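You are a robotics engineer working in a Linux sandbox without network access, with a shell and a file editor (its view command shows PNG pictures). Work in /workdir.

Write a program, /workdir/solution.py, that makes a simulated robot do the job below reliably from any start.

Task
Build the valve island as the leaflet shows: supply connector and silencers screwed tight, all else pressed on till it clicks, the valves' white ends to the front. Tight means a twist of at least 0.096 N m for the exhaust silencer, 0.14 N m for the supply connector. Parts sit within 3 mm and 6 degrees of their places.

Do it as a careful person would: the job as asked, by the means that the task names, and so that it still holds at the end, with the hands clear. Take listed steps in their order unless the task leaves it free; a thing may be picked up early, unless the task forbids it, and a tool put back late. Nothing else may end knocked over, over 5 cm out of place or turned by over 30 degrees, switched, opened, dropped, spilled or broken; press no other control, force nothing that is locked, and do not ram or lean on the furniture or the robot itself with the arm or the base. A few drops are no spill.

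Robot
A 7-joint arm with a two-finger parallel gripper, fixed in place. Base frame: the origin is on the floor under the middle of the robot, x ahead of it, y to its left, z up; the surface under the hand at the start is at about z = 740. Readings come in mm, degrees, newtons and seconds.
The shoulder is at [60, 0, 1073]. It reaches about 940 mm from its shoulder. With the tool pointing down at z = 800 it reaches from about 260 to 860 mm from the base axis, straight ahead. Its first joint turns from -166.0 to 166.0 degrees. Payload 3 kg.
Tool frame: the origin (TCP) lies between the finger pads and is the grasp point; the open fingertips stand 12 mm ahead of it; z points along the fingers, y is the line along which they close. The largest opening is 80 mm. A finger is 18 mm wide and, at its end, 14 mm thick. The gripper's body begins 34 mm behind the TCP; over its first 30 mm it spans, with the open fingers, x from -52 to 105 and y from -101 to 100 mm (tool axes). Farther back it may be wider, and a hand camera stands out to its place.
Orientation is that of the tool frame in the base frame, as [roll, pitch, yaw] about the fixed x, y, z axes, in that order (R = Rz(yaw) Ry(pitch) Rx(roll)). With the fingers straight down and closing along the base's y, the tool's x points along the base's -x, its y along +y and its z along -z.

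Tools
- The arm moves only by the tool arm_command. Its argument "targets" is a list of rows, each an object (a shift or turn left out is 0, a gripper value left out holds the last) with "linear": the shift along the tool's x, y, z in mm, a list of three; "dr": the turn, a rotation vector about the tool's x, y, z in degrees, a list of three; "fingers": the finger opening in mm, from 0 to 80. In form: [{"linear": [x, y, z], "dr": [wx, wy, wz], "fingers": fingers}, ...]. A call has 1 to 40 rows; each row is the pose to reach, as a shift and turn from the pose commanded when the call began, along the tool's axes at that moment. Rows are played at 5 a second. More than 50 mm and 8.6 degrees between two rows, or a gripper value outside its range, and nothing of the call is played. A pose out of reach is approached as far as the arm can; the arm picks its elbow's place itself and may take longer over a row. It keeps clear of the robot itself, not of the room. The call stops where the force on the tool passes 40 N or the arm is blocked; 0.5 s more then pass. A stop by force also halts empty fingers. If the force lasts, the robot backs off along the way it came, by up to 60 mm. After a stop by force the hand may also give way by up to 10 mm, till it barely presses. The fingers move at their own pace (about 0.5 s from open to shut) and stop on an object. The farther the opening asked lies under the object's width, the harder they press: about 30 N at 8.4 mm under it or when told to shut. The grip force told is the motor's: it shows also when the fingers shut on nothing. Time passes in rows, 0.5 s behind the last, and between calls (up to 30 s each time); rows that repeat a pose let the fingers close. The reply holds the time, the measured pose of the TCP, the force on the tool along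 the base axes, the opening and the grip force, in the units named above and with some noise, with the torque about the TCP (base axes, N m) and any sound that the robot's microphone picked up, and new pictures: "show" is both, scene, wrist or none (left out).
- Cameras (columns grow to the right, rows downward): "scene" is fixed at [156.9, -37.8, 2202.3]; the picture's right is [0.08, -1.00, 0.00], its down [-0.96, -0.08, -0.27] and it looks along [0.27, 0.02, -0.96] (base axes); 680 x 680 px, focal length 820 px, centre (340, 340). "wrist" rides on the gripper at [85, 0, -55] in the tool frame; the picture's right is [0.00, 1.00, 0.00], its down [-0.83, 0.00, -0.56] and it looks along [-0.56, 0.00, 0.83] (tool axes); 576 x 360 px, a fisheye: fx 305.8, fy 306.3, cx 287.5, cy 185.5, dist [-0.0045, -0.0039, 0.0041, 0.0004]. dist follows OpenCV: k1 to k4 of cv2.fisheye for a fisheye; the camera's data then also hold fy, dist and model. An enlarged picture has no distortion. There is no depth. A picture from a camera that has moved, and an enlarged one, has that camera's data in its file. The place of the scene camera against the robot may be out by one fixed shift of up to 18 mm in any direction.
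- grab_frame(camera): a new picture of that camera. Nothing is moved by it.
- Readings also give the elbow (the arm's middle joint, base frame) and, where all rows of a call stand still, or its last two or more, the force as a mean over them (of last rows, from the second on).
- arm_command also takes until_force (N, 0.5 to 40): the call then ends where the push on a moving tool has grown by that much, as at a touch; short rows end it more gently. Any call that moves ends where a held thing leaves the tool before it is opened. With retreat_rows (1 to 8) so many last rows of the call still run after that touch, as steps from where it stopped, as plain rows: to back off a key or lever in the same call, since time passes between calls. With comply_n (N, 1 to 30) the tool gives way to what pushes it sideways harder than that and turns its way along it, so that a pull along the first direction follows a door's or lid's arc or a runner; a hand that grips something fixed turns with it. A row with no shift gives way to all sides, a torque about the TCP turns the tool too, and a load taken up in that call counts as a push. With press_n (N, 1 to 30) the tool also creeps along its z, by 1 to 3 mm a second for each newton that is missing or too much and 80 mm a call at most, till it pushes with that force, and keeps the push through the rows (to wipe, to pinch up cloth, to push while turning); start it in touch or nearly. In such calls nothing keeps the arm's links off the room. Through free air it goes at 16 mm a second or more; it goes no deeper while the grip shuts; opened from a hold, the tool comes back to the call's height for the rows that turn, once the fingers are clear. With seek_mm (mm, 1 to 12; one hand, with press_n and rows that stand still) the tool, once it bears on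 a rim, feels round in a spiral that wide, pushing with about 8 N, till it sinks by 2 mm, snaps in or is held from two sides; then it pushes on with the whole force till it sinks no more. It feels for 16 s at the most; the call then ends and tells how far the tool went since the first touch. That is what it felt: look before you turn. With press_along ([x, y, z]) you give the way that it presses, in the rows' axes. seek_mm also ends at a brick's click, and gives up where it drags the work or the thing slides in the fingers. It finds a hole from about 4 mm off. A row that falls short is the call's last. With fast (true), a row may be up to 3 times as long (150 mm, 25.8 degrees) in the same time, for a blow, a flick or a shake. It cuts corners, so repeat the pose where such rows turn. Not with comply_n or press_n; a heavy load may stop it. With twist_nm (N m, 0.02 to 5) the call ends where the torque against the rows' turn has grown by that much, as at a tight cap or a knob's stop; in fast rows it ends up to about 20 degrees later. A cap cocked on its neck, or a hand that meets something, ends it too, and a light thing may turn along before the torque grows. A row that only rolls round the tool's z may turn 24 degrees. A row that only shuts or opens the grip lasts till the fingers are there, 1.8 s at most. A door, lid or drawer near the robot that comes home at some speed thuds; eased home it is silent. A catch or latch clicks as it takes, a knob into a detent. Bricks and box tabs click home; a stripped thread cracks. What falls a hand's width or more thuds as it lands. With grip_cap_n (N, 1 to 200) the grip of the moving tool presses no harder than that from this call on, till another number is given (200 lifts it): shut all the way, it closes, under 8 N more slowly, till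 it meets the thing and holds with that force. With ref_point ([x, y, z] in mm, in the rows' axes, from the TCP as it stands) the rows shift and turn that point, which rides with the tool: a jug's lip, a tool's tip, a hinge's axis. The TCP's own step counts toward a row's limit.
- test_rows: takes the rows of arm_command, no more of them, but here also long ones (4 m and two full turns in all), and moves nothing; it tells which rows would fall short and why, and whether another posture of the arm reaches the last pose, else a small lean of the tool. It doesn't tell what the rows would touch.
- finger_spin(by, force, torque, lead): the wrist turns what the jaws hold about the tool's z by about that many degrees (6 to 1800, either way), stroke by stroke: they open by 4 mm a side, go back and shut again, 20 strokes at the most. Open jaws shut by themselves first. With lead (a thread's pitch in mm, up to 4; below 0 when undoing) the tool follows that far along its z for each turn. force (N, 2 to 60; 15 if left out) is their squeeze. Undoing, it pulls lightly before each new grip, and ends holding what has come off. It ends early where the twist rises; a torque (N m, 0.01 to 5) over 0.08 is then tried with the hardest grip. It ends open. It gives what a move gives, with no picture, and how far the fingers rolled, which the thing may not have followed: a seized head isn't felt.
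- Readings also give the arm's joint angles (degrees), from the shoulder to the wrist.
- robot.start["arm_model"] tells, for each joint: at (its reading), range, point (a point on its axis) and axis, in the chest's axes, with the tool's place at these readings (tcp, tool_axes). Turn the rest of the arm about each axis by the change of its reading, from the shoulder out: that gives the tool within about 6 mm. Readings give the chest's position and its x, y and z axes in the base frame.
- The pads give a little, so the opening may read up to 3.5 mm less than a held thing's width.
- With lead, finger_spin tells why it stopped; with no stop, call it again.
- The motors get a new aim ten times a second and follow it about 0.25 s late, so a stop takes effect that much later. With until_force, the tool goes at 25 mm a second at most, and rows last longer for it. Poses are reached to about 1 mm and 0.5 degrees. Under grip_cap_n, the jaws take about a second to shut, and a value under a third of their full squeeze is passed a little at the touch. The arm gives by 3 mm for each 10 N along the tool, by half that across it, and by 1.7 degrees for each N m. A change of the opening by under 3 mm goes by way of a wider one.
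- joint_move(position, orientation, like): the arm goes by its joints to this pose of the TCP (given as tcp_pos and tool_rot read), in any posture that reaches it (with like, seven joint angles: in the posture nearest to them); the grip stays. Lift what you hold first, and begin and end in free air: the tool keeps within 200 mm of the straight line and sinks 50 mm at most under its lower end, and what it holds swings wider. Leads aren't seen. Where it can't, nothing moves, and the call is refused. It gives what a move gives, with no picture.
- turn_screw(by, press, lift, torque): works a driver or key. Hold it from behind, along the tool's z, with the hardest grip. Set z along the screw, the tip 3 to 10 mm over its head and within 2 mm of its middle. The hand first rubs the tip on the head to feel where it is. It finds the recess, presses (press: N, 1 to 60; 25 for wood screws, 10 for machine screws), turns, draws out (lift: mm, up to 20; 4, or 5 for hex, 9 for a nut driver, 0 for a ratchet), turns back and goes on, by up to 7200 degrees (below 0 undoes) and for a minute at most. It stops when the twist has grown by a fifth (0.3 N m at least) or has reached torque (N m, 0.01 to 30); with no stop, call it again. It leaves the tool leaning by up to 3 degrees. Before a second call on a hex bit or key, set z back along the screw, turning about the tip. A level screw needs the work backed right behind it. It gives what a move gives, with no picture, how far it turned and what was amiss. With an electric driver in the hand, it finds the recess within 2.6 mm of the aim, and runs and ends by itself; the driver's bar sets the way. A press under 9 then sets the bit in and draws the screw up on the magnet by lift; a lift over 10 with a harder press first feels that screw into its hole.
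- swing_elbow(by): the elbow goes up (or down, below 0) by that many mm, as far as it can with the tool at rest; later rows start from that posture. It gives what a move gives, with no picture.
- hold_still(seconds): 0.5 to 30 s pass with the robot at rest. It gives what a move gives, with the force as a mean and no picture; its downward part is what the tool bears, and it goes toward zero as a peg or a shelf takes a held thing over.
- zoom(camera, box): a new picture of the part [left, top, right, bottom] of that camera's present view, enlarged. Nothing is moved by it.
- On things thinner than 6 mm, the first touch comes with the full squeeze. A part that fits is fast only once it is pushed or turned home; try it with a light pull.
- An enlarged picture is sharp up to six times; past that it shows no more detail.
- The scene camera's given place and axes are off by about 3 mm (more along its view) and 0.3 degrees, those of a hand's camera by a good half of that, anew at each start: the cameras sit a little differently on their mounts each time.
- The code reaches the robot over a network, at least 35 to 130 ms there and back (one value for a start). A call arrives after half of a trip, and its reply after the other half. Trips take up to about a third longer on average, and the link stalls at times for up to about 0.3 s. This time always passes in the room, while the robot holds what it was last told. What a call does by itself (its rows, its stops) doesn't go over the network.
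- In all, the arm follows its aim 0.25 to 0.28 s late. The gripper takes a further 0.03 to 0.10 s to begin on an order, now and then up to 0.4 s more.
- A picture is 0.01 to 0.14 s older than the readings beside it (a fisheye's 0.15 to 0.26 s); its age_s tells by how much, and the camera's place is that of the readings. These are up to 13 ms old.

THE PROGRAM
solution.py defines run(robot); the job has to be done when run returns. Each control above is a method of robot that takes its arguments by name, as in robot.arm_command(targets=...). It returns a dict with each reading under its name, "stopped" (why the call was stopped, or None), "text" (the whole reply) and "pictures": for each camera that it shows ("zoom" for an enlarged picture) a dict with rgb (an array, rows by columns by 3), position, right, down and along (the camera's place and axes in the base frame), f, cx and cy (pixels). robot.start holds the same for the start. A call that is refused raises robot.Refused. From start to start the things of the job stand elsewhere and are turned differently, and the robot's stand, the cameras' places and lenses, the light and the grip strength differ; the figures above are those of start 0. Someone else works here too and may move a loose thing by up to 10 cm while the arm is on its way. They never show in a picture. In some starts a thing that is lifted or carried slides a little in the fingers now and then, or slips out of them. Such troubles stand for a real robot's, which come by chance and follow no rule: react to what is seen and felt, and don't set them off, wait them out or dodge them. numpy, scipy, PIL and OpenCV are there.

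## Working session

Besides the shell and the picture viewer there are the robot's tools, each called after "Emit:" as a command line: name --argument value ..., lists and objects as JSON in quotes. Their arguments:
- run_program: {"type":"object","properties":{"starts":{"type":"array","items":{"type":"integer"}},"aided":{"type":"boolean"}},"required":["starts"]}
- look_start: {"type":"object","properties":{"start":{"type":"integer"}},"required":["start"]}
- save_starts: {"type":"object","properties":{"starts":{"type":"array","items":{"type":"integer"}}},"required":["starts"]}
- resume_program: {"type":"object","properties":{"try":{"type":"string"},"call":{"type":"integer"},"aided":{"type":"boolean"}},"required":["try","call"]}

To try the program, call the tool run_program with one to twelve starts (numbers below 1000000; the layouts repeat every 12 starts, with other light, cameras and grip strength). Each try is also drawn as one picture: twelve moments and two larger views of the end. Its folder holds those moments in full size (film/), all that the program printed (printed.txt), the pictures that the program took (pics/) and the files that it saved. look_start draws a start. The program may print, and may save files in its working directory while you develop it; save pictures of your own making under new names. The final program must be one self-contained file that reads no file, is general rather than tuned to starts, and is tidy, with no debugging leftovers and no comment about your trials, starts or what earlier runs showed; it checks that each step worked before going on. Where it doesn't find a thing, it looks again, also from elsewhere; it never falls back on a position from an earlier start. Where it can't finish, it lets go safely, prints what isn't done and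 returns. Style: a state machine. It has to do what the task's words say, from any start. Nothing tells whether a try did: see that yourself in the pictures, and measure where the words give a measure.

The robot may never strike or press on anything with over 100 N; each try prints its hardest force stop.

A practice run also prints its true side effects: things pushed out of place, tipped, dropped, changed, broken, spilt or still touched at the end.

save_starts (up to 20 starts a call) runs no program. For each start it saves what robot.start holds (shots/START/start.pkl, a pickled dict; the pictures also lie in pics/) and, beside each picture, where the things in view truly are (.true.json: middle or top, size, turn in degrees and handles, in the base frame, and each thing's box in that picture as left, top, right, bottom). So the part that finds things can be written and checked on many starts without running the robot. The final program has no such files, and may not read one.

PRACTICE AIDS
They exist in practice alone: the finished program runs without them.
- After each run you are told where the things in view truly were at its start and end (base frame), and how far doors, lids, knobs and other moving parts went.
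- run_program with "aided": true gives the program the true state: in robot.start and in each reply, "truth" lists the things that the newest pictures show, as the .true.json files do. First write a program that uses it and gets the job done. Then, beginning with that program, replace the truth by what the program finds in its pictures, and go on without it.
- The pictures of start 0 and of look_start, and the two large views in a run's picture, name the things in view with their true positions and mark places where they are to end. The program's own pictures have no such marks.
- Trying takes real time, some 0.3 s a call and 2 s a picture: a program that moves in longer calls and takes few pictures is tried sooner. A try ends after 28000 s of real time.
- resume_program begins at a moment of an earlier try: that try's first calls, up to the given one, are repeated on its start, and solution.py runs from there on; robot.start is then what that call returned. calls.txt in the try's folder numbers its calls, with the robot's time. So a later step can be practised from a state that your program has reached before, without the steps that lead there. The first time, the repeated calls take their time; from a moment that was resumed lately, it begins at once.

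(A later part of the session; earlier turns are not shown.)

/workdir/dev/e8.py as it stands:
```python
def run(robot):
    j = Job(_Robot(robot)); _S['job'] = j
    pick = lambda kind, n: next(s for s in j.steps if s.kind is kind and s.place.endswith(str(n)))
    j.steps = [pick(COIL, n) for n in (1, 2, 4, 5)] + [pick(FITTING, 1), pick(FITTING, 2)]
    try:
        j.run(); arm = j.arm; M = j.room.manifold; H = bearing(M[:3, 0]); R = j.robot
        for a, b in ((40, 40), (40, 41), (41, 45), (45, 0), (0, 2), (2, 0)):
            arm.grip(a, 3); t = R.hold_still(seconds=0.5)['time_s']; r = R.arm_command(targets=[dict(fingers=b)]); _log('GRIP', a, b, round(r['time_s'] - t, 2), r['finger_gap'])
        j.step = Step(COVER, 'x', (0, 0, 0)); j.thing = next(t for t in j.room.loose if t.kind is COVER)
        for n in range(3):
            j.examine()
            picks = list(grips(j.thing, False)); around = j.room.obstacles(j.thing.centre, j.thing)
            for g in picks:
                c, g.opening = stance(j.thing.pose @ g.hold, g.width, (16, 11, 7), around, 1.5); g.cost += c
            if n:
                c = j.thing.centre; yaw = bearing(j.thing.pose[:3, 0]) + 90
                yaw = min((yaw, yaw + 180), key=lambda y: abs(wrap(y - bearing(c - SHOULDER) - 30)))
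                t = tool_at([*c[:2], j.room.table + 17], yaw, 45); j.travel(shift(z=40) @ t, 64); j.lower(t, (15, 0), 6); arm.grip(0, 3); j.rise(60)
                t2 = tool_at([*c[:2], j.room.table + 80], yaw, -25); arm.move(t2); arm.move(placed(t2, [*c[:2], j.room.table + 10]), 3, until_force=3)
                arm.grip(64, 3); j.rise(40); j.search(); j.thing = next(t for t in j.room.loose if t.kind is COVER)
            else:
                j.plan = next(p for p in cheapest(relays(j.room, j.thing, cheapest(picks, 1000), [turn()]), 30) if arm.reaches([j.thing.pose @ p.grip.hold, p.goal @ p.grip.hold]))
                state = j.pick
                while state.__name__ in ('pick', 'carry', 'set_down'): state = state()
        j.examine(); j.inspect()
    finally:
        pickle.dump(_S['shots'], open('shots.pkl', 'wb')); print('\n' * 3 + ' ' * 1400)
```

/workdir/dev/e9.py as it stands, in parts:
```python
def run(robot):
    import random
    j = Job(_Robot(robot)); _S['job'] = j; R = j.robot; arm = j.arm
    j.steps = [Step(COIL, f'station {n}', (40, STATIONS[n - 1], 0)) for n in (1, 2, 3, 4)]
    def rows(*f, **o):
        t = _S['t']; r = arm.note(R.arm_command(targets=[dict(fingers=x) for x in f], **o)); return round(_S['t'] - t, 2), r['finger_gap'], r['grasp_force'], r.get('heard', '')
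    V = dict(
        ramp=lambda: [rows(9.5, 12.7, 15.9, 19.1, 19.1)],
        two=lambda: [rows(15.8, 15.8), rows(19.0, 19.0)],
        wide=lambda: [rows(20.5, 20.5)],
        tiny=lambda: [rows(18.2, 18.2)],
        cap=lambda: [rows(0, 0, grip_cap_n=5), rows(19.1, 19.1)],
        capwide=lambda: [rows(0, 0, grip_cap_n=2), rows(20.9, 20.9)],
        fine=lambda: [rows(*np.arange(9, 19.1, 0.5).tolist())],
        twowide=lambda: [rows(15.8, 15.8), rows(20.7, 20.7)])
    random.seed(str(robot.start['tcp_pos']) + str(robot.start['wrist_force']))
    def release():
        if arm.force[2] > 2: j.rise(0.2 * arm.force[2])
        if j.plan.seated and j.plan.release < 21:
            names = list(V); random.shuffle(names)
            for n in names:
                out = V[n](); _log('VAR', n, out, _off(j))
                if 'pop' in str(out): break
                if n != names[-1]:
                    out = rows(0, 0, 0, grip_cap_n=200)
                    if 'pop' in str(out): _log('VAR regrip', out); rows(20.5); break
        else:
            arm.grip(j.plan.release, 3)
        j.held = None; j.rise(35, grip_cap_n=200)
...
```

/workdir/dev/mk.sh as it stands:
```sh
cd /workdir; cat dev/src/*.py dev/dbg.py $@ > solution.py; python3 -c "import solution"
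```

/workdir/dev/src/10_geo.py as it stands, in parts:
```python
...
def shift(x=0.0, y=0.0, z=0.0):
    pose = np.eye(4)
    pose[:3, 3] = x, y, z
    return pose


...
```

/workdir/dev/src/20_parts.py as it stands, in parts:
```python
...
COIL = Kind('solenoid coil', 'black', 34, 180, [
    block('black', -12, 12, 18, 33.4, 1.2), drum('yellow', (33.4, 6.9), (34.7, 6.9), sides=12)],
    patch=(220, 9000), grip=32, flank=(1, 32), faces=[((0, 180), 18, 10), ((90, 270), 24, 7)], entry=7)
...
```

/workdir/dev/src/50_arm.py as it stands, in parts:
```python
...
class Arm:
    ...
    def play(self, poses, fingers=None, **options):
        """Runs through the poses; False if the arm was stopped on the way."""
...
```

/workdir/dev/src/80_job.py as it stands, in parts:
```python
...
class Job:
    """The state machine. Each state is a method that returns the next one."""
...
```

Emit:
run_program --starts '[49,50,53,54,59,52]' --aided true

```text
start 49: the program ran to its end; ended at 724 s after 453 calls; force stops 0; side effects: none; picture: runs/015_start49/film.png
truly, at the start (base frame, mm): double valve middle [608.0, 427.0, 764.0], turned -89.0 degrees; single valve middle [589.0, 484.0, 763.0], turned 148.0 degrees; blanking cover middle [457.0, 296.0, 749.0], turned 47.0 degrees; single valve middle [621.0, 310.0, 761.0], turned -98.0 degrees; double valve middle [609.0, 385.0, 764.0], turned 91.0 degrees; solenoid coil middle [715.0, 169.0, 757.0], turned 63.0 degrees; hose fitting middle [501.0, -111.0, 755.0], turned 112.0 degrees; solenoid coil middle [347.0, 58.0, 757.0], turned -118.0 degrees; hose fitting middle [498.0, 47.0, 755.0], turned -146.0 degrees; solenoid coil middle [327.0, 291.0, 757.0], turned 36.0 degrees; hose fitting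 middle [512.0, -176.0, 755.0], turned 109.0 degrees; solenoid coil middle [705.0, 84.0, 757.0], turned -127.0 degrees; hose fitting middle [602.0, -397.0, 755.0], turned -48.0 degrees; exhaust silencer middle [598.0, -120.0, 767.0], turned 142.0 degrees; exhaust silencer middle [613.0, -248.0, 771.0], turned -90.0 degrees; supply connector middle [613.0, -308.0, 768.0], turned -90.0 degrees
truly, at the end (base frame, mm): double valve middle [608.0, 427.0, 764.0], turned -89.0 degrees; single valve middle [589.0, 484.0, 763.0], turned 148.0 degrees; blanking cover middle [457.0, 296.0, 749.0], turned 47.0 degrees; single valve middle [621.0, 310.0, 761.0], turned -98.0 degrees; double valve middle [609.0, 385.0, 764.0], turned 91.0 degrees; solenoid coil middle [626.0, 74.0, 787.0], turned 90.0 degrees; hose fitting middle [501.0, -111.0, 755.0], turned 112.0 degrees; solenoid coil middle [626.0, 6.0, 787.0], turned -90.0 degrees; hose fitting middle [498.0, 47.0, 755.0], turned -146.0 degrees; solenoid coil middle [327.0, 291.0, 757.0], turned 36.0 degrees; hose fitting middle [512.0, -176.0, 755.0], turned 109.0 degrees; solenoid coil middle [626.0, 108.0, 787.0], turned 91.0 degrees; hose fitting middle [602.0, -397.0, 755.0], turned -48.0 degrees; exhaust silencer middle [598.0, -120.0, 767.0], turned 142.0 degrees; exhaust silencer middle [613.0, -248.0, 771.0], turned -90.0 degrees; supply connector middle [613.0, -308.0, 768.0], turned -90.0 degrees
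4) [-180.1, -300.4, -13.0] tilt 0 s0.95 err[0.1, -0.4, 0.4] dyaw 0.1 tilt 0.0/0 loose 14
   692 choose_grip -> pick (0.2s #94) cost 0.8 seated True w 24 open 40.0 rel 36 at [0.0, 0.0, 32.0] lean 0 roll 7/89 reach 358/482
   700 feel_hold ->  (0.1s #96) held c[-0.04, -0.02, 15.41] r[0.0, 0.1, -0.0] s1.00 true-in-tool [0.5, 0.1, 16.2] tilt 0 gap 23.0
   702 pick -> carry (0.2s #96) 
   706 check_hold -> True (0.2s #97) same held c[-0.04, -0.02, 15.41] r[0.0, 0.1, -0.0] s1.00 true-in-tool [-0.1, -0.4, 16.1] tilt 0 ownTilt 0 gap 23.0
   706 carry -> press (0.2s #97) 
   712 line_up -> True (0.0s #97) off [0.82, -0.23, 8.59] rot [-0.2, -0.1, 0.1] F [0.4, -0.2, -1.0] gap 23.0
   715    > arm_ {'until_force': 12} |  | snap | p [626.1, 6.0, 803.4] F [-2.7, -1.7, 8.0] T [-0.08, 0.09, -0.02] gap 23.0 
   715 sink ->  (0.0s #97) off [-0.05, 0.04, 0.59] rot [0.1, 0.2, -0.0] F [-2.7, -1.7, 8.0] gap 23.0
   719 press -> confirm (0.0s #97) 
   720 confirm -> next_step (0.1s #98) done True err[0.1, 0.1, 0.4] dyaw 0.0 tilt 0.0/0
   724 inspect ->  (0.1s #99) 
Not done: solenoid coil on station 3

start 50: the program ran to its end; ended at 734 s after 440 calls; force stops 0; side effects: none; picture: runs/015_start50/film.png
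truly, at the start (base frame, mm): double valve middle [226.0, 767.0, 764.0], turned 168.0 degrees; single valve middle [60.0, 772.0, 756.0], turned -81.0 degrees; blanking cover middle [387.0, 633.0, 749.0], turned -35.0 degrees; single valve middle [301.0, 680.0, 761.0], turned -47.0 degrees; double valve middle [273.0, 711.0, 764.0], turned 133.0 degrees; solenoid coil middle [149.0, 704.0, 757.0], turned 133.0 degrees; hose fitting middle [572.0, 211.0, 755.0], turned 98.0 degrees; solenoid coil middle [218.0, 608.0, 757.0], turned -55.0 degrees; hose fitting middle [785.0, 339.0, 755.0], turned -100.0 degrees; solenoid coil middle [510.0, 578.0, 757.0], turned -28.0 degrees; hose fitting middle [668.0, 435.0, 755.0], turned -164.0 degrees; solenoid coil middle [414.0, 364.0, 757.0], turned 142.0 degrees; hose fitting middle [849.0, 257.0, 755.0], turned 56.0 degrees; exhaust silencer middle [672.0, 336.0, 771.0], turned -45.0 degrees; exhaust silencer middle [715.0, 293.0, 771.0], turned -45.0 degrees; supply connector middle [757.0, 251.0, 768.0], turned -45.0 degrees
truly, at the end (base frame, mm): double valve middle [226.0, 767.0, 764.0], turned 168.0 degrees; single valve middle [60.0, 772.0, 756.0], turned -81.0 degrees; blanking cover middle [387.0, 633.0, 749.0], turned -35.0 degrees; single valve middle [301.0, 680.0, 761.0], turned -47.0 degrees; double valve middle [273.0, 711.0, 764.0], turned 133.0 degrees; solenoid coil middle [149.0, 704.0, 757.0], turned 133.0 degrees; hose fitting middle [572.0, 211.0, 755.0], turned 98.0 degrees; solenoid coil middle [544.0, 482.0, 787.0], turned -45.0 degrees; hose fitting middle [785.0, 339.0, 755.0], turned -100.0 degrees; solenoid coil middle [472.0, 554.0, 787.0], turned -45.0 degrees; hose fitting middle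 [668.0, 435.0, 755.0], turned -164.0 degrees; solenoid coil middle [496.0, 530.0, 787.0], turned 135.0 degrees; hose fitting middle [849.0, 257.0, 755.0], turned 56.0 degrees; exhaust silencer middle [672.0, 336.0, 771.0], turned -45.0 degrees; exhaust silencer middle [715.0, 293.0, 771.0], turned -45.0 degrees; supply connector middle [757.0, 251.0, 768.0], turned -45.0 degrees
94) [-179.7, 160.9, -13.0] tilt 0 s0.91 err[0.1, 0.3, 0.3] dyaw -1.0 tilt 0.0/0 loose 13
   700 choose_grip -> pick (0.1s #94) cost 0.9 seated True w 24 open 40.0 rel 36 at [0.0, 0.0, 32.0] lean 0 roll 36/90 reach 425/599
   710 feel_hold ->  (0.1s #96) held c[-0.26, -0.04, 14.63] r[0.1, -0.0, -0.0] s1.00 true-in-tool [0.3, 0.2, 15.0] tilt 0 gap 23.2
   711 pick -> carry (0.2s #96) 
   715 check_hold -> True (0.1s #97) same held c[-0.26, -0.04, 14.63] r[0.1, -0.0, -0.0] s1.00 true-in-tool [0.8, -0.2, 15.3] tilt 1 ownTilt 0 gap 23.2
   715 carry -> press (0.2s #97) 
   720 line_up -> True (0.0s #97) off [0.75, -0.58, 8.57] rot [0.0, -0.6, 0.0] F [0.3, -0.6, -0.2] gap 23.2
   724    > arm_ {'until_force': 12} |  | snap | p [544.4, 482.5, 802.1] F [-2.9, -2.8, 8.9] T [-0.09, 0.06, 0.0] gap 23.1 
   724 sink ->  (0.0s #97) off [0.09, 0.16, 0.17] rot [-0.2, 0.1, 0.0] F [-2.9, -2.8, 8.9] gap 23.1
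   728 press -> confirm (0.0s #97) 
   729 confirm -> next_step (0.1s #98) done True err[0.3, 0.4, 0.3] dyaw 0.1 tilt 0.0/0
   733 inspect ->  (0.1s #99) 
Not done: solenoid coil on station 3

start 53: the program ran to its end; ended at 758 s after 460 calls; force stops 0; side effects: none; picture: runs/015_start53/film.png
truly, at the start (base frame, mm): double valve middle [569.0, 290.0, 764.0], turned -90.0 degrees; single valve middle [571.0, 391.0, 756.0], turned 77.0 degrees; blanking cover middle [750.0, 244.0, 749.0], turned -137.0 degrees; single valve middle [569.0, 206.0, 761.0], turned -90.0 degrees; double valve middle [586.0, 251.0, 764.0], turned -108.0 degrees; solenoid coil middle [465.0, 256.0, 757.0], turned -120.0 degrees; hose fitting middle [526.0, -500.0, 755.0], turned 176.0 degrees; solenoid coil middle [482.0, -11.0, 757.0], turned 3.0 degrees; hose fitting middle [456.0, -85.0, 755.0], turned 166.0 degrees; solenoid coil middle [697.0, 88.0, 757.0], turned -90.0 degrees; hose fitting middle [771.0, -305.0, 755.0], turned -150.0 degrees; solenoid coil middle [599.0, 157.0, 762.0], turned -89.0 degrees; hose fitting middle [704.0, -384.0, 755.0], turned 33.0 degrees; exhaust silencer middle [617.0, -297.0, 771.0], turned -94.0 degrees; exhaust silencer middle [612.0, -357.0, 771.0], turned -94.0 degrees; supply connector middle [608.0, -416.0, 768.0], turned -94.0 degrees
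truly, at the end (base frame, mm): double valve middle [569.0, 290.0, 764.0], turned -90.0 degrees; single valve middle [571.0, 391.0, 756.0], turned 77.0 degrees; blanking cover middle [750.0, 244.0, 749.0], turned -137.0 degrees; single valve middle [569.0, 206.0, 761.0], turned -90.0 degrees; double valve middle [586.0, 251.0, 764.0], turned -108.0 degrees; solenoid coil middle [465.0, 256.0, 757.0], turned -120.0 degrees; hose fitting middle [526.0, -500.0, 755.0], turned 176.0 degrees; solenoid coil middle [626.0, -94.0, 787.0], turned 90.0 degrees; hose fitting middle [456.0, -85.0, 755.0], turned 166.0 degrees; solenoid coil middle [626.0, 8.0, 787.0], turned -90.0 degrees; hose fitting middle [771.0, -305.0, 755.0], turned -150.0 degrees; solenoid coil middle [626.0, -26.0, 787.0], turned -90.0 degrees; hose fitting middle [704.0, -384.0, 755.0], turned 33.0 degrees; exhaust silencer middle [617.0, -297.0, 771.0], turned -94.0 degrees; exhaust silencer middle [612.0, -357.0, 771.0], turned -94.0 degrees; supply connector middle [608.0, -416.0, 768.0], turned -94.0 degrees
2, -300.3, -13.0] tilt 0 s0.94 err[0.3, -0.6, 0.4] dyaw 1.2 tilt 0.0/0 loose 13
   726 choose_grip -> pick (0.3s #101) cost 0.8 seated True w 24 open 40.0 rel 36 at [0.0, 0.0, 32.0] lean 0 roll 17/100 reach 423/490
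   734 feel_hold ->  (0.1s #103) held c[-0.06, -0.02, 14.81] r[0.0, -0.3, 0.0] s1.00 true-in-tool [0.3, 0.1, 15.0] tilt 0 gap 22.9
   736 pick -> carry (0.2s #103) 
   740 check_hold -> True (0.2s #104) same held c[-0.06, -0.02, 14.81] r[0.0, -0.3, 0.0] s1.00 true-in-tool [0.6, 0.7, 15.6] tilt 0 ownTilt 0 gap 22.9
   740 carry -> press (0.3s #104) 
   746 line_up -> True (0.0s #104) off [0.12, -0.38, 9.49] rot [0.1, -0.2, 0.1] F [-0.3, -0.5, 0.0] gap 22.9
   749    > arm_ {'until_force': 12} |  | snap | p [626.1, -93.6, 802.3] F [-4.4, 0.3, 9.2] T [0.14, -0.05, -0.04] gap 22.9 
   749 sink ->  (0.0s #104) off [0.06, 0.21, 0.09] rot [-0.1, 0.1, -0.0] F [-4.4, 0.3, 9.2] gap 22.9
   753 press -> confirm (0.0s #104) 
   754 confirm -> next_step (0.1s #105) done True err[0.0, 0.1, 0.4] dyaw 0.1 tilt 0.0/0
   758 inspect ->  (0.1s #106) 
Not done: solenoid coil on station 3

start 54: the program ran to its end; ended at 708 s after 440 calls; force stops 0; side effects: none; picture: runs/015_start54/film.png
truly, at the start (base frame, mm): double valve middle [197.0, 678.0, 764.0], turned -45.0 degrees; single valve middle [117.0, 783.0, 756.0], turned 26.0 degrees; blanking cover middle [104.0, 516.0, 749.0], turned -146.0 degrees; single valve middle [257.0, 619.0, 761.0], turned -45.0 degrees; double valve middle [227.0, 648.0, 764.0], turned 135.0 degrees; solenoid coil middle [323.0, 441.0, 757.0], turned 149.0 degrees; hose fitting middle [664.0, 454.0, 755.0], turned 17.0 degrees; solenoid coil middle [543.0, 557.0, 757.0], turned -69.0 degrees; hose fitting middle [372.0, 380.0, 755.0], turned 149.0 degrees; solenoid coil middle [255.0, 489.0, 757.0], turned 45.0 degrees; hose fitting middle [531.0, 51.0, 755.0], turned -66.0 degrees; solenoid coil middle [502.0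, 615.0, 757.0], turned 86.0 degrees; hose fitting middle [506.0, 298.0, 755.0], turned -174.0 degrees; exhaust silencer middle [641.0, 317.0, 771.0], turned -42.0 degrees; exhaust silencer middle [686.0, 277.0, 771.0], turned -42.0 degrees; supply connector middle [791.0, 108.0, 760.0], turned 33.0 degrees
truly, at the end (base frame, mm): double valve middle [197.0, 678.0, 764.0], turned -45.0 degrees; single valve middle [117.0, 783.0, 756.0], turned 26.0 degrees; blanking cover middle [104.0, 516.0, 749.0], turned -146.0 degrees; single valve middle [257.0, 619.0, 761.0], turned -45.0 degrees; double valve middle [227.0, 648.0, 764.0], turned 135.0 degrees; solenoid coil middle [472.0, 175.0, 757.0], turned 14.0 degrees; hose fitting middle [664.0, 454.0, 755.0], turned 17.0 degrees; solenoid coil middle [437.0, 519.0, 787.0], turned -45.0 degrees; hose fitting middle [372.0, 380.0, 755.0], turned 149.0 degrees; solenoid coil middle [509.0, 447.0, 787.0], turned -46.0 degrees; hose fitting middle [531.0, 51.0, 755.0], turned -66.0 degrees; solenoid coil middle [461.0, 495.0, 787.0], turned 135.0 degrees; hose fitting middle [506.0, 298.0, 755.0], turned -174.0 degrees; exhaust silencer middle [641.0, 317.0, 771.0], turned -42.0 degrees; exhaust silencer middle [686.0, 277.0, 771.0], turned -42.0 degrees; supply connector middle [791.0, 108.0, 760.0], turned 33.0 degrees
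(0.2s #94) cost 0.7 seated True w 18 open 34.0 rel 30 at [0.0, 0.0, 32.0] lean 0 roll 67/0 reach 448/549
   688 feel_hold ->  (0.1s #96) held c[-0.45, 0.02, 14.12] r[-0.0, -0.3, 0.0] s1.00 true-in-tool [-0.6, 0.1, 14.5] tilt 1 gap 17.1
   689 pick -> carry (0.2s #96) 
   693 check_hold -> True (0.2s #97) same held c[-0.45, 0.02, 14.12] r[-0.0, -0.3, 0.0] s1.00 true-in-tool [-0.9, 0.9, 14.3] tilt 1 ownTilt 0 gap 17.1
   693 carry -> press (0.2s #97) 
   699 line_up -> True (0.0s #97) off [-0.08, 0.62, 9.07] rot [0.2, 0.1, 0.3] F [-0.8, -0.2, -0.3] gap 17.1
   702    > arm_ {'until_force': 12} | stopped in row 12: the force on the tool changed by as much as was asked; the commanded pose now lies on the r | snap | p [508.4, 446.1, 801.4] F [-0.3, -1.8, 0.8] T [-0.02, -0.03, -0.03] gap 17.3 
   702 sink ->  (0.0s #97) off [-0.77, -0.42, -0.02] rot [-0.4, -0.2, -0.3] F [-0.3, -1.8, 0.8] gap 17.3
   705 press -> confirm (0.0s #97) 
   706 confirm -> next_step (0.1s #98) done True err[0.1, 0.1, 0.3] dyaw 1.0 tilt 0.0/0
   708 inspect ->  (0.1s #99) 
Not done: solenoid coil on station 3

start 59: the program ran to its end; ended at 696 s after 439 calls; force stops 0; side effects: none; picture: runs/015_start59/film.png
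truly, at the start (base frame, mm): double valve middle [120.0, 667.0, 764.0], turned -18.0 degrees; single valve middle [80.0, 680.0, 761.0], turned 162.0 degrees; blanking cover middle [459.0, 609.0, 749.0], turned -2.0 degrees; single valve middle [248.0, 632.0, 761.0], turned -48.0 degrees; double valve middle [151.0, 639.0, 766.0], turned 166.0 degrees; solenoid coil middle [272.0, 803.0, 757.0], turned -170.0 degrees; hose fitting middle [524.0, 288.0, 755.0], turned 105.0 degrees; solenoid coil middle [431.0, 673.0, 757.0], turned -14.0 degrees; hose fitting middle [461.0, 290.0, 755.0], turned -108.0 degrees; solenoid coil middle [280.0, 462.0, 757.0], turned -74.0 degrees; hose fitting middle [525.0, 545.0, 755.0], turned -92.0 degrees; solenoid coil middle [394.0, 339.0, 757.0], turned 126.0 degrees; hose fitting middle [281.0, 334.0, 755.0], turned 47.0 degrees; exhaust silencer middle [634.0, 450.0, 762.0], turned -36.0 degrees; exhaust silencer middle [700.0, 292.0, 771.0], turned -47.0 degrees; supply connector middle [741.0, 248.0, 768.0], turned -47.0 degrees
truly, at the end (base frame, mm): double valve middle [120.0, 667.0, 764.0], turned -18.0 degrees; single valve middle [80.0, 680.0, 761.0], turned 162.0 degrees; blanking cover middle [459.0, 609.0, 749.0], turned -2.0 degrees; single valve middle [248.0, 632.0, 761.0], turned -48.0 degrees; double valve middle [151.0, 639.0, 766.0], turned 166.0 degrees; solenoid coil middle [272.0, 803.0, 757.0], turned -170.0 degrees; hose fitting middle [524.0, 288.0, 755.0], turned 105.0 degrees; solenoid coil middle [401.0, 555.0, 787.0], turned -45.0 degrees; hose fitting middle [461.0, 290.0, 755.0], turned -108.0 degrees; solenoid coil middle [425.0, 530.0, 787.0], turned -45.0 degrees; hose fitting middle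 [525.0, 545.0, 755.0], turned -92.0 degrees; solenoid coil middle [474.0, 482.0, 787.0], turned 134.0 degrees; hose fitting middle [281.0, 334.0, 755.0], turned 47.0 degrees; exhaust silencer middle [634.0, 450.0, 762.0], turned -36.0 degrees; exhaust silencer middle [700.0, 292.0, 771.0], turned -47.0 degrees; supply connector middle [741.0, 248.0, 768.0], turned -47.0 degrees
) [-178.3, 200.8, -13.0] tilt 0 s0.83 err[-0.8, -0.5, 0.2] dyaw -0.4 tilt 0.0/0 loose 14
   665 choose_grip -> pick (0.2s #94) cost 0.7 seated True w 24 open 40.0 rel 36 at [0.0, 0.0, 32.0] lean 0 roll 25/86 reach 426/551
   673 feel_hold ->  (0.1s #96) held c[-0.18, 0.01, 15.48] r[-0.0, -0.1, 0.0] s1.00 true-in-tool [1.0, 0.3, 15.8] tilt 0 gap 23.5
   675 pick -> carry (0.2s #96) 
   678 check_hold -> True (0.2s #97) same held c[-0.18, 0.01, 15.48] r[-0.0, -0.1, 0.0] s1.00 true-in-tool [0.5, 0.3, 15.6] tilt 0 ownTilt 0 gap 23.5
   678 carry -> press (0.2s #97) 
   684 line_up -> True (0.0s #97) off [0.0, -0.57, 8.62] rot [0.0, 0.0, -0.2] F [0.1, -0.2, -0.6] gap 23.5
   687    > arm_ {'until_force': 12} |  | snap | p [473.3, 483.0, 802.5] F [-4.4, -3.3, 9.4] T [-0.04, 0.05, -0.16] gap 23.5 
   687 sink ->  (0.0s #97) off [0.16, 0.77, -0.18] rot [0.0, 0.1, -0.1] F [-4.4, -3.3, 9.4] gap 23.5
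   691 press -> confirm (0.0s #97) 
   692 confirm -> next_step (0.1s #98) done True err[-0.4, 0.4, 0.2] dyaw 0.9 tilt 0.0/0
   696 inspect ->  (0.1s #99) 
Not done: solenoid coil on station 3

start 52: the program ran to its end; ended at 722 s after 448 calls; force stops 0; side effects: none; picture: runs/015_start52/film.png
truly, at the start (base frame, mm): double valve middle [569.0, 340.0, 764.0], turned -90.0 degrees; single valve middle [569.0, 382.0, 761.0], turned 90.0 degrees; blanking cover middle [498.0, 209.0, 749.0], turned 27.0 degrees; single valve middle [562.0, 208.0, 763.0], turned -16.0 degrees; double valve middle [562.0, 274.0, 764.0], turned 73.0 degrees; solenoid coil middle [377.0, 33.0, 757.0], turned -55.0 degrees; hose fitting middle [675.0, -232.0, 755.0], turned -179.0 degrees; solenoid coil middle [432.0, 307.0, 757.0], turned 60.0 degrees; hose fitting middle [675.0, -98.0, 755.0], turned -179.0 degrees; solenoid coil middle [756.0, 159.0, 757.0], turned 131.0 degrees; hose fitting middle [453.0, 14.0, 755.0], turned -56.0 degrees; solenoid coil middle [695.0, 358.0, 757.0], turned -105.0 degrees; hose fitting middle [386.0, -174.0, 755.0], turned -88.0 degrees; exhaust silencer middle [613.0, -238.0, 771.0], turned -90.0 degrees; exhaust silencer middle [613.0, -298.0, 771.0], turned -90.0 degrees; supply connector middle [735.0, -399.0, 760.0], turned -43.0 degrees
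truly, at the end (base frame, mm): double valve middle [569.0, 340.0, 764.0], turned -90.0 degrees; single valve middle [569.0, 382.0, 761.0], turned 90.0 degrees; blanking cover middle [498.0, 209.0, 749.0], turned 27.0 degrees; single valve middle [562.0, 208.0, 763.0], turned -16.0 degrees; double valve middle [562.0, 274.0, 764.0], turned 73.0 degrees; solenoid coil middle [626.0, 24.0, 787.0], turned 89.0 degrees; hose fitting middle [675.0, -232.0, 755.0], turned -179.0 degrees; solenoid coil middle [626.0, -44.0, 787.0], turned -90.0 degrees; hose fitting middle [675.0, -98.0, 755.0], turned -179.0 degrees; solenoid coil middle [626.0, 58.0, 787.0], turned -91.0 degrees; hose fitting middle [453.0, 14.0, 755.0], turned -56.0 degrees; solenoid coil middle [695.0, 358.0, 757.0], turned -105.0 degrees; hose fitting middle [386.0, -174.0, 755.0], turned -88.0 degrees; exhaust silencer middle [613.0, -238.0, 771.0], turned -90.0 degrees; exhaust silencer middle [613.0, -298.0, 771.0], turned -90.0 degrees; supply connector middle [735.0, -399.0, 760.0], turned -43.0 degrees
-178.7, -299.8, -13.0] tilt 0 s0.87 err[0.4, -0.1, 0.4] dyaw -0.9 tilt 0.0/0 loose 14
   694 choose_grip -> pick (0.3s #94) cost 0.4 seated True w 18 open 34.0 rel 30 at [0.0, 0.0, 32.0] lean 0 roll 41/4 reach 388/484
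   701 feel_hold ->  (0.1s #96) held c[0.0, -0.03, 15.31] r[0.0, -0.0, -0.0] s1.00 true-in-tool [0.9, -0.3, 15.7] tilt 0 gap 17.2
   703 pick -> carry (0.2s #96) 
   706 check_hold -> True (0.2s #97) same held c[0.0, -0.03, 15.31] r[0.0, -0.0, -0.0] s1.00 true-in-tool [0.3, -0.5, 15.3] tilt 0 ownTilt 0 gap 17.2
   706 carry -> press (0.2s #97) 
   712 line_up -> True (0.0s #97) off [0.46, -0.33, 8.5] rot [-0.2, 0.2, -0.1] F [-0.3, -0.5, -0.6] gap 17.2
   715    > arm_ {'until_force': 12} |  | snap | p [626.5, -44.0, 802.7] F [-0.4, -1.3, 7.2] T [-0.03, 0.07, -0.05] gap 17.2 
   715 sink ->  (0.0s #97) off [0.8, -0.02, -0.0] rot [-0.0, -0.4, 0.3] F [-0.4, -1.3, 7.2] gap 17.2
   719 press -> confirm (0.0s #97) 
   720 confirm -> next_step (0.1s #98) done True err[-0.1, -0.0, 0.4] dyaw -0.2 tilt 0.0/0
   722 inspect ->  (0.1s #99) 
Not done: solenoid coil on station 3
```

```bash
cd /workdir; for d in runs/015_*; do echo $d; grep 'VAR' $d/printed.txt | sed 's/, /,/g; s/  */ /g; s/rot.*F/F/' | cut -c1-150; done
```

```text
runs/015_start49
 119 VAR tiny [(2.3,17.9,0.5,'pop')] off [-0.51,-0.03,1.17] F [0.2,-0.8,0.9] gap 17.9
runs/015_start50
runs/015_start52
runs/015_start53
runs/015_start54
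runs/015_start59
```

```bash
cd /workdir; python3 - <<'E'
s=open('dev/e9.py').read()
s=s.replace("for n in (1, 2, 3, 4)]","for n in (1, 2, 4, 5)]\n    COIL.faces = COIL.faces[:1]; Job.TRIES = 4")
s=s.replace("        tiny=lambda: [rows(18.2, 18.2)],\n","")
s=s.replace("        capwide=lambda: [rows(0, 0, grip_cap_n=2), rows(20.9, 20.9)],\n","")
s=s.replace("wide=lambda: [rows(20.5, 20.5)],\n        cap","wide=lambda: [rows(arm.gap + 3.3, arm.gap + 3.3)],\n        cap")
s=s.replace("        cap=lambda: [rows(0, 0, grip_cap_n=5), rows(19.1, 19.1)],\n","        jump=lambda: [rows(0, 19.1, 19.1)],\n        moving=lambda: [(arm.play([shift(z=0.1*k)@arm.pose for k in (1,2,3)], 19.1), arm.gap, arm.heard[-3:])],\n")
s=s.replace("random.shuffle(names)","random.shuffle(names); arm.heard = ''")
open('dev/e9.py','w').write(s)
E
sh dev/mk.sh dev/e9.py
```

```text
(no output)
```

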